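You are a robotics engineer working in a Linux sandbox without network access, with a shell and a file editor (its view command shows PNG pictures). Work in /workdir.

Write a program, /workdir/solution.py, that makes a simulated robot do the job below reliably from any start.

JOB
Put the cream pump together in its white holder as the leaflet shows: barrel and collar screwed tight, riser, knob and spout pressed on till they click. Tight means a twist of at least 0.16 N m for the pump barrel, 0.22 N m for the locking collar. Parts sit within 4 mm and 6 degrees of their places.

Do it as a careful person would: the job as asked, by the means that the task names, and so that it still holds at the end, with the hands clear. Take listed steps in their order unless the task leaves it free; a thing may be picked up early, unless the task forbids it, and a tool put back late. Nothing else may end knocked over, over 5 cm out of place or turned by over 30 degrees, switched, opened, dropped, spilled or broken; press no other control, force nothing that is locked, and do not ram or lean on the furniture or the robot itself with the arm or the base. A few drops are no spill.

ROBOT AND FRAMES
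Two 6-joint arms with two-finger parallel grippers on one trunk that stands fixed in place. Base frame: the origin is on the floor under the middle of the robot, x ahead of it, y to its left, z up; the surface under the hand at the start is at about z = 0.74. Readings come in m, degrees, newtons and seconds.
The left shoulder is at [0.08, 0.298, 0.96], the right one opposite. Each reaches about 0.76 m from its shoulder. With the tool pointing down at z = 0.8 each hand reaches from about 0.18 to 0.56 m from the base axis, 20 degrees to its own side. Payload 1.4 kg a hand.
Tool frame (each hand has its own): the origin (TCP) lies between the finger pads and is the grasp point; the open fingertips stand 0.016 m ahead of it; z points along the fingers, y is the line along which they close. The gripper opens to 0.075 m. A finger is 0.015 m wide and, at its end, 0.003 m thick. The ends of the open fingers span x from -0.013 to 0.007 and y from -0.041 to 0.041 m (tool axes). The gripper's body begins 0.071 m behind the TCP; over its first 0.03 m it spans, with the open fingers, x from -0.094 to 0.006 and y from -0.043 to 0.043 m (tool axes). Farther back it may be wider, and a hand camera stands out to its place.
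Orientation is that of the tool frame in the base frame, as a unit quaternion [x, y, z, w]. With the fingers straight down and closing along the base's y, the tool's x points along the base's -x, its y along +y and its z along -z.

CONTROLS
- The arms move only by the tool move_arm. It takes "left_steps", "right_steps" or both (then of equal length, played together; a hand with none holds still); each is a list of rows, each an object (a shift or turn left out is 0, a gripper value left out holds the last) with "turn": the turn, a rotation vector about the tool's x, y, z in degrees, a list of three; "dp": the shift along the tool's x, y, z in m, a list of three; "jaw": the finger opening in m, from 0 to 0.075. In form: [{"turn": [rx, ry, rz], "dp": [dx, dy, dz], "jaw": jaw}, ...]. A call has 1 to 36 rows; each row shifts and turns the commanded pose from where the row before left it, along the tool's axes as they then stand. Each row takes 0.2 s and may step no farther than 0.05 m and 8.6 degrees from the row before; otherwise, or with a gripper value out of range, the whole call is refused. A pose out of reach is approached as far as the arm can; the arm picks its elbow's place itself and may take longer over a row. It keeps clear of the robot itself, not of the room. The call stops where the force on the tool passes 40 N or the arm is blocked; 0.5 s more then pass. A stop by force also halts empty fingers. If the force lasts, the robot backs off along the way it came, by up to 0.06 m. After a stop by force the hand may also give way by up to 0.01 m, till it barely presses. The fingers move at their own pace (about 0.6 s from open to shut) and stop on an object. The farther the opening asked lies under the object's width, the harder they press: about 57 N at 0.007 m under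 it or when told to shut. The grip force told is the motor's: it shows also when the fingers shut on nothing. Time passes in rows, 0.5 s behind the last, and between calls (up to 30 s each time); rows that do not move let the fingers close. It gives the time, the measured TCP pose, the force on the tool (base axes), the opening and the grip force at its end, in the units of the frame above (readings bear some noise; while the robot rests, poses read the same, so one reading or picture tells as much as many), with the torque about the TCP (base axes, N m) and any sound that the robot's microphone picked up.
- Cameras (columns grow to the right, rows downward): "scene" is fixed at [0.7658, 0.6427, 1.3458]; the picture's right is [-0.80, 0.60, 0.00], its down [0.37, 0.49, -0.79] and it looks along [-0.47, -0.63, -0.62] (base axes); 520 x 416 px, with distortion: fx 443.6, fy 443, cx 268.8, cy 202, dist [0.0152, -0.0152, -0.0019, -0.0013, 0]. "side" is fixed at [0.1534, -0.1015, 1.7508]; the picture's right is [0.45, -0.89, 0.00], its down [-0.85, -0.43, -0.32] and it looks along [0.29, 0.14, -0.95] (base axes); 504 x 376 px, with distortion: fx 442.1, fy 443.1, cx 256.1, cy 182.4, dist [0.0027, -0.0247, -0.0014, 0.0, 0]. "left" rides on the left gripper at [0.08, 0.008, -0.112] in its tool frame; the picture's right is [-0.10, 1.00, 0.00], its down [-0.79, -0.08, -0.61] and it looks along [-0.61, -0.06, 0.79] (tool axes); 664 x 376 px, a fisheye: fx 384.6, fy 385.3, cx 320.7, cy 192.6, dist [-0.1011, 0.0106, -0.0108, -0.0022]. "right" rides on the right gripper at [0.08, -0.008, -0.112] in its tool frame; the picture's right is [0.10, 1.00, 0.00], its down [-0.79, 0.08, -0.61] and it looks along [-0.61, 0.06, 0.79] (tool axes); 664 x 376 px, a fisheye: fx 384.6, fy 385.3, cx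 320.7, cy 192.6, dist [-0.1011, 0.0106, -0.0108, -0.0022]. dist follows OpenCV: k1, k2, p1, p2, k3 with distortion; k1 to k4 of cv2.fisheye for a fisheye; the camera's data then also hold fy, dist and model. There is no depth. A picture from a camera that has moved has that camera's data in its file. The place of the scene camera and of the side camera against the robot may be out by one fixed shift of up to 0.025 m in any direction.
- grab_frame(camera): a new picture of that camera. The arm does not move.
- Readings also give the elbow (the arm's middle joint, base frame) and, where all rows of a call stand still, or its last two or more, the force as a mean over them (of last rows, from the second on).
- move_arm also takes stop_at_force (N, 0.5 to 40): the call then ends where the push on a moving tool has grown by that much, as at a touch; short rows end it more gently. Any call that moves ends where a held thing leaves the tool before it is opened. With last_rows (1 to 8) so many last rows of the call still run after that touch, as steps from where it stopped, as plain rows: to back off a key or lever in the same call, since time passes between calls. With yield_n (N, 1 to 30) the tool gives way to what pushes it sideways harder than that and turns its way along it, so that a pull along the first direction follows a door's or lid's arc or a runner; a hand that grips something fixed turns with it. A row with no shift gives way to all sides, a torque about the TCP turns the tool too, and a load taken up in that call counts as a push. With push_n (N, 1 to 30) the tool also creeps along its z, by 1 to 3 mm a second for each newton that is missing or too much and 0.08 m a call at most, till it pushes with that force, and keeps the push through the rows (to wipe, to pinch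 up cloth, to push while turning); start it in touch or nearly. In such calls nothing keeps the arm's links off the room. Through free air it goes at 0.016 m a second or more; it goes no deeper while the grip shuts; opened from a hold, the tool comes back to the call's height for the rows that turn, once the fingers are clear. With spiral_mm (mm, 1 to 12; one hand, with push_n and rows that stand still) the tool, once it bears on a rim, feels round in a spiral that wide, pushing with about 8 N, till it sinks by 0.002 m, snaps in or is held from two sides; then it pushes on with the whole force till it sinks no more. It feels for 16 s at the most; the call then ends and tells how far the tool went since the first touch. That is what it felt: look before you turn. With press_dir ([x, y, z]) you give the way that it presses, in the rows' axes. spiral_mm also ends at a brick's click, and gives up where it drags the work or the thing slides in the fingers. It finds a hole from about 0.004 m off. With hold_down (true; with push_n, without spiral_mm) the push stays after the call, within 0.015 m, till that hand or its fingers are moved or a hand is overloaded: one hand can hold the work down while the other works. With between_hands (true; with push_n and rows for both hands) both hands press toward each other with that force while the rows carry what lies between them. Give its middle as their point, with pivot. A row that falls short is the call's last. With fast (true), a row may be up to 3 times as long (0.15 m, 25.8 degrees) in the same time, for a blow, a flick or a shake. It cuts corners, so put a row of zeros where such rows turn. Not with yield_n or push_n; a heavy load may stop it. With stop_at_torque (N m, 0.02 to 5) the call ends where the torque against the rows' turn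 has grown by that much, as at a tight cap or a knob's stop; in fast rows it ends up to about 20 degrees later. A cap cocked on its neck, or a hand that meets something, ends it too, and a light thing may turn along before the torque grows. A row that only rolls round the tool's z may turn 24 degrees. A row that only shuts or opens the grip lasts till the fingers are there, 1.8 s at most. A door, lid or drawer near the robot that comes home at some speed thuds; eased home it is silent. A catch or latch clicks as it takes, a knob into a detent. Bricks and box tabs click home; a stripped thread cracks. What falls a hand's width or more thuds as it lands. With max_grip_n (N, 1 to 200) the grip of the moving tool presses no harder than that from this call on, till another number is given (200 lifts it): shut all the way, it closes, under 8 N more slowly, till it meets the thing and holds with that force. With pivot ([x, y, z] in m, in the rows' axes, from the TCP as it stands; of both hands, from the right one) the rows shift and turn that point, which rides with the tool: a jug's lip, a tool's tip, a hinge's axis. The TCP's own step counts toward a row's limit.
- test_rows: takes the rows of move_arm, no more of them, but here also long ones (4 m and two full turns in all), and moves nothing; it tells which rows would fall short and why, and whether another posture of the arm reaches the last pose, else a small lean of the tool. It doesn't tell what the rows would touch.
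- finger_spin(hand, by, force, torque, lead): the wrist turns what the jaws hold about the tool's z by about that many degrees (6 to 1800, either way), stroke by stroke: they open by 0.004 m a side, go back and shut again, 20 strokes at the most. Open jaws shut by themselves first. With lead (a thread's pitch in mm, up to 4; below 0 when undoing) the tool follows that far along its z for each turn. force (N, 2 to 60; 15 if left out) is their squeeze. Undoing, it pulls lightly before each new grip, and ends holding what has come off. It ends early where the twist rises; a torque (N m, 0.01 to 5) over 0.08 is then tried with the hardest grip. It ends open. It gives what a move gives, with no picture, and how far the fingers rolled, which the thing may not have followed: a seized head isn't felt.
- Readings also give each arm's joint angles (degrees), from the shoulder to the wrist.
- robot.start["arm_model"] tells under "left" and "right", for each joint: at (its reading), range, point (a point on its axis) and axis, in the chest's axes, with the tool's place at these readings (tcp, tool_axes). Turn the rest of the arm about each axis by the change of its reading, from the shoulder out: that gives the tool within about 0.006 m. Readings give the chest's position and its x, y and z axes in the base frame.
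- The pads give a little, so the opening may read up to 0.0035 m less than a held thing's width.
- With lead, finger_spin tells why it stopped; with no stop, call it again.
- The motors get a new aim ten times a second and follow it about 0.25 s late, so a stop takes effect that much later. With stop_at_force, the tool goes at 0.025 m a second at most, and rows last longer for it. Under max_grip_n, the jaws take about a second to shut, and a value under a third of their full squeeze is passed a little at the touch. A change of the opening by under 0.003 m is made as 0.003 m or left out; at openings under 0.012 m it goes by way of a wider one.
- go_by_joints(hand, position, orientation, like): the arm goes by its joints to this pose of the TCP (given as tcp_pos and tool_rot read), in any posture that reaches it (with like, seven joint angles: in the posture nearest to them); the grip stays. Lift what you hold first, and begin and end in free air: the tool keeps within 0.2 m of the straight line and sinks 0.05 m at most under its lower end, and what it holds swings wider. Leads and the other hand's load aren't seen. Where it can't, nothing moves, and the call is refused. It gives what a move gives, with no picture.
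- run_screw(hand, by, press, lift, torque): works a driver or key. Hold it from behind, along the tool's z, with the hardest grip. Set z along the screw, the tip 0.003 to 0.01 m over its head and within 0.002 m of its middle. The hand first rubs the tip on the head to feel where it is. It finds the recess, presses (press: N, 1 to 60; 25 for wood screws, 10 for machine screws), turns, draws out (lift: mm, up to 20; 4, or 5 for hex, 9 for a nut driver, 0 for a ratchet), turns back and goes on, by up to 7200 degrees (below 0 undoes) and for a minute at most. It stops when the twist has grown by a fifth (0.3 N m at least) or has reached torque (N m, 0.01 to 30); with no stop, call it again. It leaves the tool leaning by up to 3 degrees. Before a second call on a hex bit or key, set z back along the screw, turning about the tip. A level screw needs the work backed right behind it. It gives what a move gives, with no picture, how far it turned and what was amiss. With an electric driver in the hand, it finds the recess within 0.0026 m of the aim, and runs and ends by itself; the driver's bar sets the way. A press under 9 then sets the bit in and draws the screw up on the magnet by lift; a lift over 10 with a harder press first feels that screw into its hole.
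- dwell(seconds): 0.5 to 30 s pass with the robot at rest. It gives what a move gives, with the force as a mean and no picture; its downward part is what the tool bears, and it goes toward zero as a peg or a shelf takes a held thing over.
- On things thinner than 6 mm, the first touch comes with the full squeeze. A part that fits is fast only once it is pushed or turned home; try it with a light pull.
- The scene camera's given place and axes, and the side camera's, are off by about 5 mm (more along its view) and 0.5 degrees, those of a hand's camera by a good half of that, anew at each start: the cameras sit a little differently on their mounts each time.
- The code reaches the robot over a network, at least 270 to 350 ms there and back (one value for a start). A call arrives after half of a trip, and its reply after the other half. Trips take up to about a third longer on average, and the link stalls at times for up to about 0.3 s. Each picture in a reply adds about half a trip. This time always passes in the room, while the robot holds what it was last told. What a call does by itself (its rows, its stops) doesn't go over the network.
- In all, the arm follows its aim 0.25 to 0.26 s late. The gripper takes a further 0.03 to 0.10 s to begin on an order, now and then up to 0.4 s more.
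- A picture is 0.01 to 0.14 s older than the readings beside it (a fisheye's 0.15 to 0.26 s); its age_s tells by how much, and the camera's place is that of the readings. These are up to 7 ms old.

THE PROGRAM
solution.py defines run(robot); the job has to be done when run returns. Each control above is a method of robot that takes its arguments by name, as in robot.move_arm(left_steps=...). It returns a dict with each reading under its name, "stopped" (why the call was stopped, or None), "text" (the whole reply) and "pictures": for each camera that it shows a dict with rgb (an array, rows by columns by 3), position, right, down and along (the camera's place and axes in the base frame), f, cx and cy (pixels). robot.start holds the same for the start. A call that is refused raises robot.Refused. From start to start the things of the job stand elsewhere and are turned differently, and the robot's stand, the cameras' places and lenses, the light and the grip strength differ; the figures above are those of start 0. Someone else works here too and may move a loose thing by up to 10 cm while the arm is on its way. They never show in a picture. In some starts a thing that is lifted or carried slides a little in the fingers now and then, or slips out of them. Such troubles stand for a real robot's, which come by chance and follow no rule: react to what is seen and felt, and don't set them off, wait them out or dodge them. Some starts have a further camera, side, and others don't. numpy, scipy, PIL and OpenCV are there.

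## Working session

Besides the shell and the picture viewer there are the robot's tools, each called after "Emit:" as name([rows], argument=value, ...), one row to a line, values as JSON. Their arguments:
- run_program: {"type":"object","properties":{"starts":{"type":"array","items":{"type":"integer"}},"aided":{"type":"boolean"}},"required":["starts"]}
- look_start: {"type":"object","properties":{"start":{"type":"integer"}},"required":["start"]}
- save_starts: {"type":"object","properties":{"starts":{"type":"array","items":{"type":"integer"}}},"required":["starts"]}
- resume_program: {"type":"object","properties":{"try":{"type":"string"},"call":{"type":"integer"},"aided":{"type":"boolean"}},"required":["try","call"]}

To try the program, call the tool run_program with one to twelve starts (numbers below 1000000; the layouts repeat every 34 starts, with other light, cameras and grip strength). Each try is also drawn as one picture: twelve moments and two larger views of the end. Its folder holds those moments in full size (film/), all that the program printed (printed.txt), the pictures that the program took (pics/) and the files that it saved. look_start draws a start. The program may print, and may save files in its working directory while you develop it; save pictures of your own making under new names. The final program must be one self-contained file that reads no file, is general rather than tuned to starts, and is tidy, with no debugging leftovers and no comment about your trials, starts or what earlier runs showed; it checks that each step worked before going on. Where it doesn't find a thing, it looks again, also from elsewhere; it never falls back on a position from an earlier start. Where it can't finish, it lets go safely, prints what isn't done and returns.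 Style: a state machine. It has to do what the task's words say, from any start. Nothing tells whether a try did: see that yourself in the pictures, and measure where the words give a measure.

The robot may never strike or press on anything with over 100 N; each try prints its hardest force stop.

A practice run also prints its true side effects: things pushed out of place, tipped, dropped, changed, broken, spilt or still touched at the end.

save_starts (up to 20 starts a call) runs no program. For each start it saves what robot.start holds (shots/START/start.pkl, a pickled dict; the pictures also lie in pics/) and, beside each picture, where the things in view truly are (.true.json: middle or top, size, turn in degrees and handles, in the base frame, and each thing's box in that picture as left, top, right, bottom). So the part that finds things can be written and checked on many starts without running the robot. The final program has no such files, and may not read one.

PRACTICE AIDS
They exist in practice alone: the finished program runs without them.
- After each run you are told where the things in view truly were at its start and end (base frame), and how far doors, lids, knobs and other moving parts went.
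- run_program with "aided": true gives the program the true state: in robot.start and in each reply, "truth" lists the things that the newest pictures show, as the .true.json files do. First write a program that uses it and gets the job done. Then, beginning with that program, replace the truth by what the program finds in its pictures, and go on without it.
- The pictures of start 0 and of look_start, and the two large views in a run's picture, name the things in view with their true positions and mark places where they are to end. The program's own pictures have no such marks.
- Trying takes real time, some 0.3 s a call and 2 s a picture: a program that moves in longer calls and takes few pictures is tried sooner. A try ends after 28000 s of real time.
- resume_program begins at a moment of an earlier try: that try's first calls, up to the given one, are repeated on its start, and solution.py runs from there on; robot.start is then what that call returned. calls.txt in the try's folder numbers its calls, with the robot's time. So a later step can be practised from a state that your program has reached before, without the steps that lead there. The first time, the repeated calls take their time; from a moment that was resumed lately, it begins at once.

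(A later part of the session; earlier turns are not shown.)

```bash
cd /workdir && cat src/00_head.py src/10_shapes.py src/15_models.py
```

```text
"""Assembles the cream pump in its holder.

The hand cameras find the parts by matching the edges of their known shapes. One Kalman filter
holds the poses of all things together with the errors of the arms and of the camera mounts. A
state machine takes the parts in the leaflet's order, and checks each one before it goes on.
"""
import itertools
from dataclasses import dataclass
from functools import lru_cache

import cv2
import numpy as np
from scipy.spatial import ConvexHull
from scipy.spatial.transform import Rotation

MM = 0.001
DEG = np.pi / 180
TABLE = 0.74
EX, EY, EZ = np.eye(3)


# ---------------------------------------------------------------------------------------------
# Poses are 4 x 4 matrices. A twist is a small turn (3) and a shift (3) in a pose's own axes.
# ---------------------------------------------------------------------------------------------

def pose(turn=None, shift=None):
    result = np.eye(4)
    if turn is not None:
        result[:3, :3] = turn
    if shift is not None:
        result[:3, 3] = shift
    return result


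def shifted(x=0.0, y=0.0, z=0.0):
    return pose(shift=(x, y, z))


def turned(axis, angle):
    return pose(cv2.Rodrigues(np.asarray(axis, float) * angle)[0])


def inverse(frame):
    return pose(frame[:3, :3].T, -frame[:3, :3].T @ frame[:3, 3])


def carry(frame, points):
    return np.asarray(points, float) @ frame[:3, :3].T + frame[:3, 3]


def from_twist(twist):
    return pose(cv2.Rodrigues(np.array(twist[:3], float))[0], twist[3:])


def to_twist(frame):
    return np.r_[Rotation.from_matrix(frame[:3, :3]).as_rotvec(), frame[:3, 3]]


def adjoint(frame):
    """Takes a twist in the axes of `frame` to the axes that `frame` is given in."""
    result = np.zeros((6, 6))
    result[:3, :3] = result[3:, 3:] = frame[:3, :3]
    result[3:, :3] = np.cross(frame[:3, 3], frame[:3, :3].T).T
    return result


def length(vectors):
    return np.sqrt((np.asarray(vectors) ** 2).sum(-1))


def unit(vectors):
    return vectors / (length(vectors)[..., None] + 1e-12)


def angle_between(a, b):
    return np.arctan2(length(np.cross(a, b)), np.dot(a, b))


def swing(a, b):
    """The shortest turn that takes direction a to direction b."""
    return turned(unit(np.cross(a, b)), angle_between(a, b))


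def heading(vector):
    return np.arctan2(vector[1], vector[0])


def wrapped(angle):
    return (angle + np.pi) % (2 * np.pi) - np.pi


# ---------------------------------------------------------------------------------------------
# Shapes: convex solids less cuts, dimensioned in millimetres.
# ---------------------------------------------------------------------------------------------

def along_line(start, end, step):
    count = max(1, round(length(end - start) / step))
    return start + (np.arange(count)[:, None] + 0.5) / count * (end - start)


def round_about(radius, step):
    count = max(12, round(2 * np.pi * radius / step))
    angles = (np.arange(count) + 0.5) / count * 2 * np.pi
    return np.c_[np.cos(angles), np.sin(angles), np.zeros(count)]


class Hull:
    """The convex solid between two polygons with matching corners."""

    def __init__(self, lower, upper):
        lower, upper = np.array(lower, float) * MM, np.array(upper, float) * MM
        self.corners = np.vstack([lower, upper])
        self.planes = np.unique(ConvexHull(self.corners).equations.round(8), axis=0)
        self.lines = [*zip(lower, np.roll(lower, 1, 0)), *zip(upper, np.roll(upper, 1, 0)),
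                      *zip(lower, upper)]

    def distance(self, points):
        return (points @ self.planes[:, :3].T + self.planes[:, 3]).max(-1)

    def crossing(self, eye, rays):
        """How far along each ray it enters and leaves the solid."""
        rate = rays @ self.planes[:, :3].T + 1e-12
        reach = -(self.planes[:, :3] @ eye + self.planes[:, 3]) / rate
        return np.where(rate < 0, reach, -np.inf).max(1), np.where(rate > 0, reach, np.inf).min(1)

    def edges(self, step):
        """Points on the sharp edges, with the direction of the edge."""
        runs = [(along_line(a, b, step), unit(b - a)) for a, b in self.lines]
        return np.vstack([np.c_[points, np.tile(way, (len(points), 1))] for points, way in runs])

    def limbs(self, eye, step):
        """Points where a curved face turns away from the eye, with direction and normal."""
        return np.empty((0, 9))

    def skin(self, step):
        return np.vstack([self.corners, self.edges(step)[:, :3]])


class Cylinder:
    def __init__(self, diameter, start, end):
        start, end = np.array(start, float) * MM, np.array(end, float) * MM
        self.radius, self.height = diameter * MM / 2, length(end - start)
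        self.frame = pose(shift=start) @ swing(EZ, unit(end - start))
        self.back = inverse(self.frame)

    def distance(self, points):
        local = carry(self.back, points)
        out = length(local[..., :2]) - self.radius
        beyond = abs(local[..., 2] - self.height / 2) - self.height / 2
        return np.where((out > 0) & (beyond > 0), np.hypot(out, beyond), np.maximum(out, beyond))

    def crossing(self, eye, rays):
        eye, rays = carry(self.back, eye), rays @ self.frame[:3, :3] + 1e-12
        spread = (rays[:, :2] ** 2).sum(1)
        middle = -(rays[:, :2] @ eye[:2]) / spread
        half = np.sqrt(np.maximum(middle ** 2 - (eye[:2] @ eye[:2] - self.radius ** 2) / spread, 0))
        ends = (np.array([[0], [self.height]]) - eye[2]) / rays[:, 2]
        return np.maximum(middle - half, ends.min(0)), np.minimum(middle + half, ends.max(0))

    def edges(self, step):
        ring = round_about(self.radius, step)
        ways = np.cross(EZ, ring) @ self.frame[:3, :3].T
        return np.vstack([np.c_[carry(self.frame, ring * self.radius + EZ * z), ways]
                          for z in (0, self.height)])

    def limbs(self, eye, step):
        eye = carry(self.back, eye)
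        if length(eye[:2]) <= self.radius:
            return np.empty((0, 9))
        angles = heading(eye) + np.arccos(self.radius / length(eye[:2])) * np.array([-1, 1])
        axis = along_line(0 * EZ, EZ * self.height, step)
        normals = np.repeat(np.c_[np.cos(angles), np.sin(angles), [0, 0]], len(axis), 0)
        points = carry(self.frame, np.tile(axis, (2, 1)) + normals * self.radius)
        return np.c_[points, np.tile(self.frame[:3, 2], (len(points), 1)),
                     normals @ self.frame[:3, :3].T]

    def skin(self, step):
        ring = round_about(self.radius, step) * self.radius
        levels = np.linspace(0, self.height, 2 + int(self.height / step / 1.5))
        return carry(self.frame, np.vstack([ring + EZ * z for z in levels]))


class Sphere:
    def __init__(self, diameter, height):
        self.radius, self.centre = diameter * MM / 2, EZ * height * MM

    def distance(self, points):
        return length(points - self.centre) - self.radius

    def crossing(self, eye, rays):
        eye, spread = eye - self.centre, (rays ** 2).sum(1)
        middle = -(rays @ eye) / spread
        half = np.sqrt(np.maximum(middle ** 2 - (eye @ eye - self.radius ** 2) / spread, 0))
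        return middle - half, middle + half

    def edges(self, step):
        return np.empty((0, 6))

    def limbs(self, eye, step):
        toward = unit(eye - self.centre)
        ring = carry(swing(EZ, toward), round_about(self.radius, step))
        normals = unit(ring + toward * self.radius / length(eye - self.centre))
        return np.c_[self.centre + normals * self.radius, np.cross(toward, ring), normals]

    def skin(self, step):
        return self.centre + self.radius * np.vstack([round_about(self.radius, step), EZ, -EZ])


def rectangle(x0, x1, y0, y1, z):
    return [(x0, y0, z), (x1, y0, z), (x1, y1, z), (x0, y1, z)]


def box(x0, x1, y0, y1, z0, z1):
    return Hull(rectangle(x0, x1, y0, y1, z0), rectangle(x0, x1, y0, y1, z1))


def post(diameter, z0, z1, x=0.0, y=0.0):
    return Cylinder(diameter, (x, y, z0), (x, y, z1))


@dataclass
class Outline:
    """Edge points as one eye sees them, in the shape's own axes."""
    points: np.ndarray
    ways: np.ndarray        # along the edge
    normals: np.ndarray     # out of the shape
    outer: np.ndarray       # true where the background lies on the other side

    def __getitem__(self, keep):
        return Outline(self.points[keep], self.ways[keep], self.normals[keep], self.outer[keep])

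    def __len__(self):
        return len(self.points)


class Shape:
    """`tone` tells how the shape stands out from its background. Cuts must not overlap."""

    def __init__(self, tone, solids, cuts=(), marks=(), step=2):
        self.tone, self.solids, self.cuts, self.step = tone, list(solids), list(cuts), step * MM
        self.skin = np.vstack([solid.skin(3 * self.step) for solid in self.solids])
        self.centre = (self.skin.min(0) + self.skin.max(0)) / 2
        self.radius = length(self.skin - self.centre).max()
        self.creases = np.vstack([self.convex_edges(), *map(self.painted, marks)])

    def distance(self, points):
        result = np.min([solid.distance(points) for solid in self.solids], axis=0)
        for cut in self.cuts:
            result = np.maximum(result, -cut.distance(points))
        return result

    def convex_edges(self):
        """Those edges of the solids and cuts that have air on three sides in the whole."""
        edges = np.vstack([piece.edges(self.step) for piece in self.solids + self.cuts])
        across = unit(np.cross(edges[:, 3:], (0.3, 0.5, 0.8)))
        ring = round_about(1, 0.2)
        around = (ring[:, 0, None, None] * across
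                  + ring[:, 1, None, None] * np.cross(edges[:, 3:], across))
        inside = self.distance(edges[:, :3] + 0.2 * MM * around) < 0
        normals = -unit((around * inside[..., None]).sum(0))
        return np.c_[edges, normals][(inside.mean(0) > 0.1) & (inside.mean(0) < 0.4)]

    def painted(self, band):
        """The borders of a band of another colour round a post."""
        edges = band.edges(self.step)
        outward = unit(np.cross(edges[:, 3:], EZ))
        return np.c_[edges, unit(outward + 0.5 * unit(edges[:, 2:3] - edges[:, 2].mean()) * EZ)]

    def thickness(self, eye, rays, near, far):
        """How much of the shape each ray passes through between `near` and `far`."""
        total = np.zeros(len(rays))
        holes = [cut.crossing(eye, rays) for cut in self.cuts]
        for solid in self.solids:
            enter, leave = solid.crossing(eye, rays)
            enter, leave = np.maximum(enter, near), np.minimum(leave, far)
            total += np.maximum(leave - enter, 0)
            for start, end in holes:
                total -= np.maximum(np.minimum(leave, end) - np.maximum(enter, start), 0)
        return total * length(rays)

    def outline(self, eye):
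        rows = np.vstack([self.creases] + [solid.limbs(eye, self.step) for solid in self.solids])
        points, ways, normals = rows[:, :3], rows[:, 3:6], rows[:, 6:]
        rays = points + 0.2 * MM * normals - eye
        seen = self.thickness(eye, rays, 0, 1) < 0.02 * MM
        outer = self.thickness(eye, rays, 1, 9) < 0.02 * MM
        return Outline(points, ways, normals, outer)[seen]


# The parts stand on z = 0. Holder, body and cover have x toward the riser's end.
BARREL_X, RISER_X = -29.0, 37.0

HOLDER = Shape("plain", [box(-71, 71, -42, 42, -8, 0), box(-66, 8, -37, 37, 0, 9),
                         box(8, 66, -29, 29, 0, 9)],
               [box(-56, -2, -27, 27, 0, 9), box(-2, 56, -19, 19, 0, 9)], step=3)
BODY = Shape("dark", [box(-55, -3, -26, 26, 0, 20), box(-3, 55, -18, 18, 0, 20),
                      post(32, 20, 30, BARREL_X), post(33, 20, 40, RISER_X)],
             [post(16, 15, 30, BARREL_X), post(23, 22, 40, RISER_X)])
BALL = Shape("chrome", [Sphere(14, 7)], step=1.2)
BARREL = Shape("plain", [post(40, 0, 86), post(34, 86, 100)], [post(34, 0, 10), post(27, 12, 100)])
RISER = Shape("plain", [post(22, 0, 108), post(16, 108, 120)], [post(10, 0, 120)])
SPRING = Shape("coil", [post(24, 0, 55)])
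PLUNGER = Shape("plain", [post(26, 0, 12), post(14, 12, 66), post(9, 66, 75)], marks=[post(26, 4, 8)])
COVER = Shape("plain", [box(-60, 60, -28, 28, 10, 13), box(-60, 60, -28, -25, 0, 10),
                        box(-60, 60, 25, 28, 0, 10)],
              [post(36, 10, 13, BARREL_X), post(24, 10, 13, RISER_X)])
COLLAR = Shape("dark", [post(48, 0, 20)], [post(35, 0, 15), post(16, 15, 20)])
KNOB = Shape("red", [post(28, 0, 15), post(36, 15, 23)])
SPOUT = Shape("dark", [post(24, 0, 28), Cylinder(10, (0, 0, 20), (0, -56, 20)), post(10, 6, 20, 0, -56)])
BOARD = Shape("blue", [box(-120, 120, -100, 100, -8, 0)], step=6)


def finger(side):
    """One finger in the tool's axes, with the jaws shut."""
    levels = [(-6, 6.3, 0.3, 2.6, 16), (-29, 6, 0.6, 7.8, -9.5), (-60, 6, 2, 17, -32),
              (-96, 6, 3, 25.3, -49), (-96, 6, 4, 25.3, -63)]
    faces = [rectangle(x0, x1, side * y0, side * y1, z) for x0, x1, y0, y1, z in levels]
    return Shape("dark", [Hull(a, b) for a, b in zip(faces, faces[1:])])


FINGERS = {side: finger(side) for side in (-1, 1)}
PALM = Shape("dark", [box(-96, 7, -48, 48, -88, -61), post(62, -200, -88, -44),
                      box(-82, -60, -22, 22, -110, -88), box(-14, 70, -12, 12, -124, -114),
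                      box(64, 98, -24, 24, -132, -98)], step=5)
```

```bash
cd /workdir && cat src/20_camera.py src/30_belief.py src/35_hand.py
```

```text
# ---------------------------------------------------------------------------------------------
# Pictures, and the fit of a shape's outline to them.
# ---------------------------------------------------------------------------------------------

class Picture:
    """A fisheye picture with the joint angles and the opening at which it was taken."""

    def __init__(self, data, joints, gap):
        self.rgb, self.joints, self.gap = np.asarray(data["rgb"]), joints, gap
        self.focal = np.array([data["f"], data["fy"]])
        self.centre = np.array([data["cx"], data["cy"]])
        self.lens = np.r_[np.asarray(data["dist"])[::-1], 1]
        self.size = np.array(self.rgb.shape[1::-1])

    @property
    @lru_cache(maxsize=4)
    def slopes(self):
        """The colour gradients along the columns and rows, and the size of their grain."""
        smooth = cv2.GaussianBlur(self.rgb.astype(np.float32), (0, 0), 0.8)
        slopes = [cv2.Scharr(smooth, -1, dx, 1 - dx, scale=1 / 32) for dx in (1, 0)]
        unclipped = (smooth.max(2) < 245) & (smooth.max(2) > 50)
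        return *slopes, float(np.median(abs(slopes[0][unclipped])))

    def project(self, points):
        off_axis = length(points[..., :2]) + 1e-12
        angle = np.arctan2(off_axis, points[..., 2])
        radius = angle * np.polyval(self.lens, np.minimum(angle, 1.1) ** 2)
        return points[..., :2] * (radius / off_axis)[..., None] * self.focal + self.centre

    def ray(self, pixels):
        flat = (np.asarray(pixels, float) - self.centre) / self.focal
        angle = radius = length(flat)
        for _ in range(10):
            angle = radius / np.polyval(self.lens, np.minimum(angle, 1.1) ** 2)
        return np.concatenate([unit(flat) * np.sin(angle)[..., None], np.cos(angle)[..., None]], -1)

    def shows(self, pixels, margin=3):
        within = ((pixels > margin) & (pixels < self.size - 1 - margin)).all(-1)
        return within & (length((pixels - self.centre) / self.focal) < 0.85)


def sample(image, pixels):
    flat = pixels.reshape(len(pixels), -1, 2).astype(np.float32)
    values = cv2.remap(image, flat, None, cv2.INTER_LINEAR, borderMode=cv2.BORDER_REPLICATE)
    return values.reshape(pixels.shape[:-1] + image.shape[2:])


# The change of colour on leaving a shape of that tone.
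LEAVING = {"dark": (0.33, 0.33, 0.33), "blue": (0.7, 0, -0.7), "red": (-0.8, 0.4, 0.4)}


class Trace:
    """An outline laid over a picture, with the likeliest edges across each of its points."""
    CHOICES = 4

    def __init__(self, picture, shape, outline, relative):
        self.picture, self.shape, self.outline = picture, shape, outline
        points = carry(relative, outline.points)
        self.pixels = picture.project(points)
        moves = np.stack([picture.project(points + 1e-4 * axis) - self.pixels
                          for axis in relative[:3, :3].T], 1) / 1e-4
        self.stride = np.einsum("nkp,nk->np", moves, outline.ways) * shape.step
        across = unit(self.stride[:, ::-1] * (1, -1))
        outward = np.einsum("nkp,nk,np->n", moves, outline.normals, across)
        self.across = across * np.where(outward < 0, -1, 1)[:, None]
        rate = np.einsum("nkp,np->nk", moves, self.across)
        self.jacobian = np.c_[np.cross(outline.points, rate), rate]
        self.weights = np.minimum(length(self.stride) / 8, 1)
        if shape.tone in LEAVING:
            self.weights *= np.where(outline.outer, 1, 0.4)

    def contrast(self, offsets):
        """The strength of an edge of the expected kind at these offsets across each point."""
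        along_x, along_y, grain = self.picture.slopes
        coiled = self.shape.tone == "coil"
        spread = np.linspace(-1.7, 1.7, 9) if coiled else np.array([-0.4, 0, 0.4])
        pixels = (self.pixels[:, None, None] + self.across[:, None, None] * offsets[:, None]
                  + self.stride[:, None, None] * spread[:, None, None])
        gx, gy = sample(along_x, pixels), sample(along_y, pixels)
        nx, ny = self.across.T[..., None, None, None]
        normal, sideways = (gx * nx + gy * ny).mean(1), gy * nx - gx * ny
        strength = length(normal) / 3 ** 0.5
        if coiled:
            busy = np.sqrt(abs(sideways.mean(-1)).mean(1) + grain)
            straight = abs(self.outline.ways[:, 2:]) > 0.5
            return np.where(straight, -14 * np.gradient(busy, offsets, axis=1), strength)
        if self.shape.tone in LEAVING:
            strength = np.where(self.outline.outer[:, None], normal @ LEAVING[self.shape.tone],
                                strength)
        return strength - 0.7 * length(sideways.mean(1)) / 3 ** 0.5

    def search(self, reach):
        offsets = np.arange(-reach - 1.5, reach + 1.6, 0.5)
        contrast = np.maximum(self.contrast(offsets), 0)
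        before, here, after = contrast[:, :-2], contrast[:, 1:-1], contrast[:, 2:]
        peaks = np.where((here > before) & (here >= after), here, 0)
        places = offsets[1:-1] + 0.25 * (before - after) / np.minimum(before - 2 * here + after, -1e-6)
        faint = 0.8 + 2 * self.picture.slopes[2]
        merit = peaks ** 2 / (peaks ** 2 + faint ** 2) * (0.6 + 0.4 * peaks / (peaks + 4 * faint))
        best = np.argsort(-merit, 1)[:, :self.CHOICES]
        self.merits = np.take_along_axis(merit, best, 1)
        self.offsets = np.where(self.merits > 0, np.take_along_axis(places, best, 1), 0)

    def affinity(self, twists, blur):
        misses = self.offsets - (twists @ self.jacobian.T)[..., None]
        return self.merits * np.exp(-0.5 * (misses / blur) ** 2)

    def pull(self, twists, blur):
        """The normal equations that draw each of these twists toward the edges near it."""
        share = self.affinity(twists, blur) ** 2
        share *= self.weights[:, None] / (share.sum(-1, keepdims=True) + 0.05) / blur ** 2
        return ((self.jacobian.T * share.sum(-1)[:, None]) @ self.jacobian,
                (share * self.offsets).sum(-1) @ self.jacobian)

    def support(self, twists, blur=1.2):
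        """The weight of the points that lie on an edge."""
        return self.affinity(twists, blur).max(-1) @ self.weights


# ---------------------------------------------------------------------------------------------
# What the robot believes: a tree of uncertain frames under one Kalman filter.
# ---------------------------------------------------------------------------------------------

def spread(turn, shift):
    """Standard deviations of a twist, from degrees and millimetres (one value or three each)."""
    return np.r_[np.broadcast_to(turn, 3) * DEG, np.broadcast_to(shift, 3) * MM]


class Belief:
    def __init__(self):
        self.covariance = np.zeros((0, 0))
        self.members = []

    def enrol(self, member, deviations):
        size = len(self.covariance)
        self.covariance = np.pad(self.covariance, (0, len(deviations)))
        self.covariance[size:, size:] = np.diag(np.square(deviations))
        self.members.append(member)
        return slice(size, size + len(deviations))

    def rewrite(self, part, rows, noise):
        """Makes a part of the state a linear function of the old state, plus noise."""
        change = np.eye(len(self.covariance))
        change[part] = rows
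        self.covariance = change @ self.covariance @ change.T
        self.covariance[part, part] += noise

    def rows(self, part):
        return np.eye(len(self.covariance))[part]

    @staticmethod
    def between(origin, target):
        """The pose of one frame in another, and how it depends on the state."""
        relative = inverse(origin.pose()) @ target.pose()
        return relative, target.jacobian() - adjoint(inverse(relative)) @ origin.jacobian()

    def observe(self, origin, target, best, information, slack):
        """Takes in a fit: `best` is the likeliest relative pose given belief and picture."""
        rows = self.between(origin, target)[1]
        cross = self.covariance @ rows.T
        prior = rows @ cross + slack
        for _ in range(3):
            miss = to_twist(inverse(self.between(origin, target)[0]) @ best)
            left = miss - slack @ np.linalg.solve(prior, miss) if _ == 0 else miss - kept
            kept = miss - left if _ == 0 else kept
            step = cross @ np.linalg.solve(prior, miss if _ == 0 else left)
            for member in self.members:
                member.nudge(step[member.part])
        shrink = cross @ np.linalg.solve(np.eye(6) + information @ prior, information) @ cross.T
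        self.covariance -= (shrink + shrink.T) / 2


class Frame:
    def __init__(self, belief, parent, local, deviations):
        self.belief, self.parent, self.local = belief, parent, local
        self.part = belief.enrol(self, deviations)

    def pose(self):
        return self.parent.pose() @ self.local if self.parent else self.local

    def jacobian(self):
        rows = self.belief.rows(self.part)
        return rows + adjoint(inverse(self.local)) @ self.parent.jacobian() if self.parent else rows

    def nudge(self, step):
        self.local = self.local @ from_twist(step)

    def reset(self, parent, local, deviations):
        """Puts the frame somewhere new and forgets what was known of it."""
        self.parent, self.local = parent, local
        self.belief.rewrite(self.part, 0, np.diag(deviations ** 2))

    def attach(self, parent, deviations):
        """Hands the frame over to another parent where it stands."""
        local, rows = (self.belief.between(parent, self) if parent
                       else (self.pose(), self.jacobian()))
        self.parent, self.local = parent, local
        self.belief.rewrite(self.part, rows, np.diag(deviations ** 2))

    def loosen(self, deviations):
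        self.belief.covariance[self.part, self.part] += np.diag(deviations ** 2)


class Thing(Frame):
    def __init__(self, belief, name, shape):
        super().__init__(belief, None, np.eye(4), np.zeros(6))
        self.name, self.shape, self.known = name, shape, False

    def centre(self):
        return carry(self.pose(), self.shape.centre)


# The arm: swing about the upright, shoulder, elbow, wrist pitch, wrist yaw and roll.
SHOULDER_OUT, UPPER_ARM, FOREARM, WRIST = 0.02, 0.264, np.hypot(0.06, 0.245), 0.0741
ELBOW_BEND = np.arctan2(0.06, 0.245)
TOOL = np.array([0.044, 0, 0.1663])
LOWEST = np.array([-148, -88, 14, -88, -88, -118]) * DEG
HIGHEST = np.array([148, 118, 175, 88, 88, 118]) * DEG


class Kinematics:
    def __init__(self, side):
        self.base = np.array([0.06, 0.3 * side, 0.96])

    def links(self, joints):
        """A frame on the axis of each joint, turned with it, and last the tool's."""
        steps = [(EZ, self.base), (EY, EX * SHOULDER_OUT), (EY, EZ * UPPER_ARM),
                 (EY, (-0.06, 0, 0.245)), (EX, EZ * WRIST), (EZ, (0, 0, 0))]
        frames = [np.eye(4)]
        for (axis, shift), angle in zip(steps, joints):
            frames.append(frames[-1] @ pose(cv2.Rodrigues(axis * angle)[0], shift))
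        return frames[1:] + [frames[-1] @ pose(shift=TOOL)]

    def forward(self, joints):
        return self.links(joints)[-1]

    def rates(self, joints):
        """The tool's twist for a turn of each joint."""
        *frames, tool = self.links(joints)
        frames = inverse(tool) @ np.array(frames)
        axes = frames[range(6), :3, (2, 1, 1, 1, 0, 2)]
        return np.c_[axes, np.cross(frames[:, :3, 3], axes)].T

    def solve(self, tools):
        """Joint angles for one tool pose or an array of them; NaN where it is too far."""
        turn = tools[..., :3, :3]
        x, y, z = np.moveaxis(tools[..., :3, 3] - turn @ TOOL - self.base, -1, 0)
        swung = np.arctan2(y, x)
        cos, sin = np.cos(swung)[..., None], np.sin(swung)[..., None]
        outward = cos * turn[..., 0, :] + sin * turn[..., 1, :]
        sideways = cos * turn[..., 1, :] - sin * turn[..., 0, :]
        pitch = np.arctan2(outward[..., 2], turn[..., 2, 2]) % (2 * np.pi)
        out = np.hypot(x, y) - SHOULDER_OUT - WRIST * np.sin(pitch)
        up = z - WRIST * np.cos(pitch)
        bend = (out ** 2 + up ** 2 - UPPER_ARM ** 2 - FOREARM ** 2) / (2 * UPPER_ARM * FOREARM)
        bend = np.arccos(np.where(abs(bend) < 1, bend, np.nan))
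        shoulder = np.arctan2(out, up) - np.arctan2(FOREARM * np.sin(bend),
                                                    UPPER_ARM + FOREARM * np.cos(bend))
        elbow = bend + ELBOW_BEND
        return np.stack([swung, shoulder, elbow, pitch - shoulder - elbow,
                         -np.arcsin(np.clip(sideways[..., 2], -1, 1)),
                         np.arctan2(sideways[..., 0], sideways[..., 1])], -1)


def leeway(joints):
    """How far the joint nearest to its limit is from it."""
    return np.nan_to_num(np.minimum(joints - LOWEST, HIGHEST - joints), nan=-1).min(-1)


def camera_pose(data):
    axes = np.array([data["right"], data["down"], data["along"]], float).T
    return pose(Rotation.from_matrix(axes).as_matrix(), data["position"])


class Hand:
    """The true tool frame. Each joint is off its reading by a constant, by its sag under the
    weight beyond it, and by some play that changes as the arm moves."""
    OFFSETS = np.array([1, 1.5, 1.5, 2.5, 1.5, 3.5]) * DEG
    SAG, SAG_SPREAD = np.array([1, 5, 10, 2]) * DEG, np.array([2, 4, 8, 4]) * DEG
    PLAY = np.array([0.2, 0.2, 0.3, 0.4, 0.4, 0.4]) * DEG

    def __init__(self, belief, name, start):
        self.belief, self.name, self.side = belief, name, 1 if name == "left" else -1
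        self.kinematics = Kinematics(self.side)
        model = start["arm_model"][name]
        tool = pose(Rotation.from_matrix(np.array(model["tool_axes"]).T).as_matrix(),
                    np.add(model["tcp"], start["chest position"]))
        self.mount = inverse(tool) @ camera_pose(start["pictures"][name])
        self.errors = np.r_[np.zeros(6), self.SAG, np.zeros(6)]
        self.part = belief.enrol(self, np.r_[self.OFFSETS, self.SAG_SPREAD, self.PLAY])
        self.play = slice(self.part.stop - 6, self.part.stop)
        self.joints, self.gap = self.kinematics.solve(tool), start[name + "_finger_gap"]
        self.camera = Frame(belief, self, self.mount.copy(), spread(0.3, 2.5))

    def influence(self, joints):
        """How the errors act on the joints in this posture."""
        _, shoulder, elbow, wrist, yaw, _, tool = self.kinematics.links(joints)
        grip = carry(tool, (-0.04, 0, -0.11))
        masses = [(grip, 1.0), (0.4 * elbow[:3, 3] + 0.6 * wrist[:3, 3], 1.0),
                  (0.5 * shoulder[:3, 3] + 0.5 * elbow[:3, 3], 1.4)]
        loads = [sum(mass * np.cross(EZ, point - frame[:3, 3]) @ frame[:3, axis]
                     for point, mass in masses[:count])
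                 for frame, axis, count in ((shoulder, 1, 3), (elbow, 1, 2), (wrist, 1, 1), (yaw, 0, 1))]
        return np.c_[np.eye(6), np.eye(6)[:, 1:5] * (np.array(loads) - (0.7, 0.38, 0, 0)), np.eye(6)]

    def true_joints(self, joints):
        return joints + self.influence(joints) @ self.errors

    def pose(self):
        return self.kinematics.forward(self.true_joints(self.joints))

    def jacobian(self):
        return (self.kinematics.rates(self.true_joints(self.joints)) @ self.influence(self.joints)
                @ self.belief.rows(self.part))

    def nudge(self, step):
        self.errors = self.errors + step

    def arrive(self, joints, gap):
        """Takes a new reading. The farther the arm went, the less is known of its play."""
        moved = abs(joints - self.joints)
        kept = np.exp(-moved / (3 * DEG) - moved.max() / (20 * DEG))
        self.joints, self.gap = joints, gap
        self.errors[-6:] *= kept
        self.belief.rewrite(self.play, kept[:, None] * self.belief.rows(self.play),
                            np.diag((1 - kept ** 2) * self.PLAY ** 2))

    def pieces(self, tool=None, gap=None):
        """The shapes of the hand with their poses."""
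        tool = self.pose() if tool is None else tool
        half = (self.gap if gap is None else gap) / 2
        return [(PALM, tool)] + [(shape, tool @ shifted(y=side * half))
                                 for side, shape in FINGERS.items()]
```

```bash
cd /workdir && cat dev/base.py dev/util.py dev/lib.py dev/e2.py truth.py
```

```text
import numpy as np, cv2, pickle
from scipy.spatial.transform import Rotation as Rot
def Rx(a): c,s=np.cos(a),np.sin(a); return np.array([[1,0,0],[0,c,-s],[0,s,c]])
def Ry(a): c,s=np.cos(a),np.sin(a); return np.array([[c,0,s],[0,1,0],[-s,0,c]])
def Rz(a): c,s=np.cos(a),np.sin(a); return np.array([[c,-s,0],[s,c,0],[0,0,1]])
def T(R=None,p=None):
    M=np.eye(4)
    if R is not None: M[:3,:3]=R
    if p is not None: M[:3,3]=p
    return M
def inv(M): return T(M[:3,:3].T,-M[:3,:3].T@M[:3,3])
def expm(v): return cv2.Rodrigues(np.asarray(v,float))[0]
def logm(R): return Rot.from_matrix(R).as_rotvec()
rad=np.radians; deg=np.degrees
SIDE={'left':1,'right':-1}
L1,L2,A2,L3,L4,X4=0.264,np.hypot(0.06,0.245),np.arctan2(0.06,0.245),0.0741,0.1663,0.044
LO=rad([-148,-88,14,-88,-88,-118]); HI=rad([148,118,175,88,88,118])
def fk(h,q):
    a,q2,q3,q4,b,r=q; phi=q2+q3+q4
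    u=0.02+L1*np.sin(q2)+L2*np.sin(q2+q3-A2)+L3*np.sin(phi); w=L1*np.cos(q2)+L2*np.cos(q2+q3-A2)+L3*np.cos(phi)
    R=Rz(a)@Ry(phi)@Rx(b)@Rz(r)
    return T(R,np.array([0.06+u*np.cos(a),0.3*SIDE[h]+u*np.sin(a),0.96+w])+R@[X4,0,L4])
def ik(h,M):
    W=M[:3,3]-M[:3,:3]@[X4,0,L4]-[0.06,0.3*SIDE[h],0.96]
    a=np.arctan2(W[1],W[0]); N=Rz(-a)@M[:3,:3]
    b=-np.arcsin(N[1,2]); phi=np.arctan2(N[0,2],N[2,2])%(2*np.pi); r=np.arctan2(N[1,0],N[1,1])
    u=np.hypot(W[0],W[1])-0.02-L3*np.sin(phi); w=W[2]-L3*np.cos(phi)
    c=(u*u+w*w-L1*L1-L2*L2)/(2*L1*L2)
    if abs(c)>1: return None
    e=np.arccos(c); q2=np.arctan2(u,w)-np.arctan2(L2*np.sin(e),L1+L2*c); q3=e+A2
    return np.array([a,q2,q3,phi-q2-q3,b,r])
def ok(q,m=3): return q is not None and (q>LO+rad(m)).all() and (q<HI-rad(m)).all()
def jq(h,j):
    j=rad(j); s=SIDE[h]
    return np.array([-s*j[0],j[1],j[3],j[4],-s*(j[5]-np.pi/2),-s*j[6]])
def pose_of(r,h): return T(Rot.from_quat(r[h+'_tool_rot']).as_matrix(),r[h+'_tcp_pos'])
def campose(p): 
    R=np.array([p['right'],p['down'],p['along']],float).T; u,_,v=np.linalg.svd(R); return T(u@v,p['position'])
def camrel(h):
    s=SIDE[h]; R=np.array([[-0.10*s,1,0],[-0.79,-0.08*s,-0.61],[-0.61,-0.06*s,0.79]]).T; u,_,v=np.linalg.svd(R)
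    return T(u@v,[0.08,0.008*s,-0.112])
def project(p,X):
    "camera-frame points to pixels"
    X=np.atleast_2d(X); k=p['dist']
    if p['model']=='fisheye':
        r=np.hypot(X[:,0],X[:,1])+1e-12; t=np.arctan2(r,X[:,2]); t2=np.minimum(t*t,1.3)
        d=t*(1+t2*(k[0]+t2*(k[1]+t2*(k[2]+t2*k[3]))))/r
        return np.c_[p['f']*X[:,0]*d+p['cx'],p['fy']*X[:,1]*d+p['cy']]
    x,y=X[:,0]/X[:,2],X[:,1]/X[:,2]; r2=np.minimum(x*x+y*y,1.5); d=1+r2*(k[0]+r2*(k[1]+r2*k[4]))
    return np.c_[p['f']*(x*d+2*k[2]*x*y+k[3]*(r2+2*x*x))+p['cx'],p['fy']*(y*d+k[2]*(r2+2*y*y)+2*k[3]*x*y)+p['cy']]
def unproject(p,uv):
    uv=np.atleast_2d(uv).astype(float); k=p['dist']
    x,y=(uv[:,0]-p['cx'])/p['f'],(uv[:,1]-p['cy'])/p['fy']
    if p['model']=='fisheye':
        d=np.hypot(x,y)+1e-12; t=d.copy()
        for _ in range(12): t2=np.minimum(t*t,1.3); t=d/(1+t2*(k[0]+t2*(k[1]+t2*(k[2]+t2*k[3]))))
        return np.c_[x/d*np.sin(t),y/d*np.sin(t),np.cos(t)]
    q=cv2.undistortPoints(np.c_[x,y][:,None],np.eye(3),np.array(k))[:,0]; q=np.c_[q,np.ones(len(q))]
    return q/np.linalg.norm(q,axis=1)[:,None]
def app(M,X): return np.asarray(X,float)@M[:3,:3].T+M[:3,3]
HANDPTS=np.array([[0,.041,.016],[0,-.041,.016],[-.094,.06,-.07],[-.094,-.06,-.07],[.006,.06,-.07],[.006,-.06,-.07],[.1,0,-.1],[-.11,0,-.14],[-.044,0,-.24]])
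class Ex:
    def __init__(s,robot):
        s.robot=robot; s.r=robot.start; s.log=[]
    def pose(s,h): return pose_of(s.r,h)
    def rows(s,h,Ms,start=None):
        M=s.pose(h) if start is None else start; out=[]
        for N in Ms:
            D=inv(M)@N; out.append({'dp':D[:3,3].tolist(),'turn':deg(logm(D[:3,:3])).tolist()}); M=N
        return out
    def call(s,name,**k):
        s.r=getattr(s.robot,name)(**k)
        extra=[l for l in s.r['text'].splitlines() if not l.startswith(('left_','right_','chest','time_s','left joints','right joints'))]
        if extra or s.r['stopped']: print(name,s.r['stopped'],extra)
        return s.r
    def goq(s,h,q,**k):
        q0=ik(h,s.pose(h)); n=2
        while True:
            Ms=[fk(h,q0+(q-q0)*(i+1)/n) for i in range(n)]; R=s.rows(h,Ms)
            if max(np.linalg.norm(r['dp']) for r in R)<0.04 and max(np.linalg.norm(r['turn']) for r in R)<8: break
            n+=1
        for i in range(0,n,36): s.call('move_arm',**{h+'_steps':R[i:i+36]},**k)
    def line(s,h,M,step=0.02,jaw=None,**k):
        A=s.pose(h); rv=logm(A[:3,:3].T@M[:3,:3]); d=M[:3,3]-A[:3,3]
        n=int(max(1,np.ceil(np.linalg.norm(d)/step),np.ceil(deg(np.linalg.norm(rv))/7)))
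        R=s.rows(h,[T(A[:3,:3]@expm(rv*(i+1)/n),A[:3,3]+d*(i+1)/n) for i in range(n)])
        if jaw is not None: R[0]['jaw']=jaw
        for i in range(0,n,36): s.call('move_arm',**{h+'_steps':R[i:i+36]},**k)
    def look(s,c,tag=None):
        g=s.robot.grab_frame(camera=c); p=g['pictures'][c]
        s.log.append(dict(cam=c,pic=p,truth=g.get('truth'),r={k:v for k,v in s.r.items() if k not in('pictures','truth')},tag=tag))
        return p
    def save(s): pickle.dump(s.log,open('log.pkl','wb'))
def aim(h,target,dist,az,el,spin,uv=(320,110),pic=None):
    "tool pose so that the target appears at pixel uv; az/el: viewing direction"
    d=np.array([np.cos(el)*np.cos(az),np.cos(el)*np.sin(az),-np.sin(el)])
    right=np.array([-np.sin(az),np.cos(az),0]); Rv=np.c_[right,np.cross(d,right),d]@Rz(spin)
    ray=unproject(pic,[uv])[0]; ax=np.cross(ray,[0,0,1.]); Rc=Rv@expm(ax/np.linalg.norm(ax)*np.arccos(ray[2]))
    return T(Rc,np.asarray(target)-dist*d)@inv(camrel(h))
import sys; sys.path.insert(0,'/workdir/dev'); sys.path.insert(0,'/workdir')
import numpy as np, cv2, pickle
np.set_printoptions(precision=4,suppress=True,linewidth=160)
def grid(ims,nc,out,s=1,labels=None):
    L=[]
    for i,im in enumerate(ims):
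        im=np.ascontiguousarray(im if im.ndim==3 else np.dstack([im]*3))
        if s!=1: im=cv2.resize(im,None,fx=s,fy=s,interpolation=cv2.INTER_CUBIC if s>1 else cv2.INTER_AREA)
        else: im=im.copy()
        cv2.putText(im,str(labels[i] if labels is not None else i),(3,15),0,0.5,(255,0,0),1,cv2.LINE_AA); L.append(im)
    H=max(i.shape[0] for i in L); W=max(i.shape[1] for i in L)
    L=[np.pad(i,((0,H-i.shape[0]),(0,W-i.shape[1]),(0,0))) for i in L]
    while len(L)%nc: L.append(np.zeros_like(L[0]))
    cv2.imwrite(out,np.vstack([np.hstack(L[i:i+nc]) for i in range(0,len(L),nc)])[:,:,::-1])
from base import *
def rectify(pic,C,M,w,h,res):
    "view of the plane z=0 of frame M"
    xs=(np.arange(int(w/res))+.5)*res-w/2; ys=h/2-(np.arange(int(h/res))+.5)*res
    X,Y=np.meshgrid(xs,ys); u=project(pic,app(inv(C)@M,np.c_[X.ravel(),Y.ravel(),0*X.ravel()])).astype(np.float32)
    return cv2.remap(pic['rgb'],u[:,0].reshape(X.shape),u[:,1].reshape(X.shape),cv2.INTER_CUBIC)
def crop(pic,C,P,size,n=400,up=(0,0,1)):
    "pinhole view aimed at P, `size` metres wide there; returns image and virtual camera"
    d=np.asarray(P)-C[:3,3]; D=np.linalg.norm(d); z=d/D; x=np.cross(z,up); x/=np.linalg.norm(x); R=np.c_[x,np.cross(z,x),z]; f=n*D/size
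    X,Y=np.meshgrid(np.arange(n)-n/2,np.arange(n)-n/2); u=project(pic,np.c_[X.ravel()/f,Y.ravel()/f,np.ones(n*n)]@R.T@C[:3,:3]).astype(np.float32)
    return cv2.remap(pic['rgb'],u[:,0].reshape(n,n),u[:,1].reshape(n,n),cv2.INTER_CUBIC),T(R,C[:3,3]),f
import glob,sys,pickle,time
sys.path.insert(0,'/workdir'); sys.path.insert(0,'/workdir/dev')
for _f in sorted(glob.glob('/workdir/src/*.py')): exec(compile(open(_f).read(),_f,'exec'))
from util import grid,crop
from truth import load
np.set_printoptions(precision=3,suppress=True,linewidth=170)
HP=np.array([[x,y,z] for x,y,z in [(0,.041,.016),(0,-.041,.016),(-.02,.045,-.03),(-.02,-.045,-.03),(-.05,.045,-.06),(-.05,-.045,-.06),(-.094,.045,-.07),(-.094,-.045,-.07),(.006,.045,-.07),(.006,-.045,-.07),(-.04,0,-.07),(.1,0,-.105),(.08,0,-.1),(.04,0,-.12),(-.11,0,-.14),(-.044,0,-.24)]])
def run(robot):
    ex=Ex(robot); rng=np.random.default_rng(2)
    tr=robot.start['truth']
    names=['valve body','valve ball','pump barrel','riser tube','return spring','pump plunger','cover plate','locking collar','pump knob','pump spout']
    parts=[t for t in tr if t['name'] in names]
    B=[np.array(t['centre']) for t in tr if t['name']=='drying board']
    if len(B)==2: parts.append(dict(name='holder',centre=[*((B[0]+B[1])/2)[:2],0.75],size=[.1,.1,.02],foot_top_z=[.74,.757]))
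    def clear(M):
        P=app(M,HP)
        if P[:,2].min()<0.785 or P[:,0].max()>0.6 or P[:,0].min()<0.2: return False
        for t in parts:
            d=np.hypot(*(P[:,:2]-t['centre'][:2]).T)
            if ((d<max(t['size'])/2+0.035)&(P[:,2]<t['foot_top_z'][1]+0.03)).any(): return False
        return True
    for h in SIDE: ex.goq(h,np.array([SIDE[h]*0.6,0.1,1.7,1.2,0,0]))
    for h in SIDE:
        pic=robot.start['pictures'][h]
        for t in parts:
            if t['name']!='holder' and (t['centre'][1]>0)!=(h=='left'): continue
            cands=[]
            for i in range(4000):
                el=rng.uniform(15,88); d=rng.uniform(0.1,0.24); az=rng.uniform(-2.5,2.5)
                M=aim(h,t['centre'],d,az,rad(el),rng.uniform(-0.5,0.5),(rng.uniform(290,350),rng.uniform(85,130)),pic); q=ik(h,M)
                if ok(q,5) and q[2]>0.4 and clear(M): cands.append((el,d,az,q,M))
            if not cands: continue
            pick=[min(cands,key=lambda c:abs(c[0]-e)/200+c[1]+abs(c[2]-a)*0.02) for e,a in ((85,0),(50,-1.2*SIDE[h]),(15,0),(35,0.8*SIDE[h]))]
            for el,d,az,q,M in pick:
                up=q-[0,0.45,0,0,0,0]
                ex.goq(h,up); ex.goq(h,q); ex.call('dwell',seconds=0.5); ex.look(h,t); ex.goq(h,up)
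        ex.goq(h,np.array([SIDE[h]*0.6,0.1,1.7,1.2,0,0]))
    ex.save()
import json,glob,os
PARTS=['valve body','valve ball','pump barrel','riser tube','return spring','pump plunger','cover plate','locking collar','pump knob','pump spout']
def load(s):
    T={}
    for c in ['scene','side','left','right']:
        f=f'/workdir/shots/{s}/pics/000_{c}.true.json'
        if os.path.exists(f):
            for t in json.load(open(f))['things']:
                T[(t['name'],tuple(t['centre']))]=t
    return [T[k] for k in sorted(T)]
```

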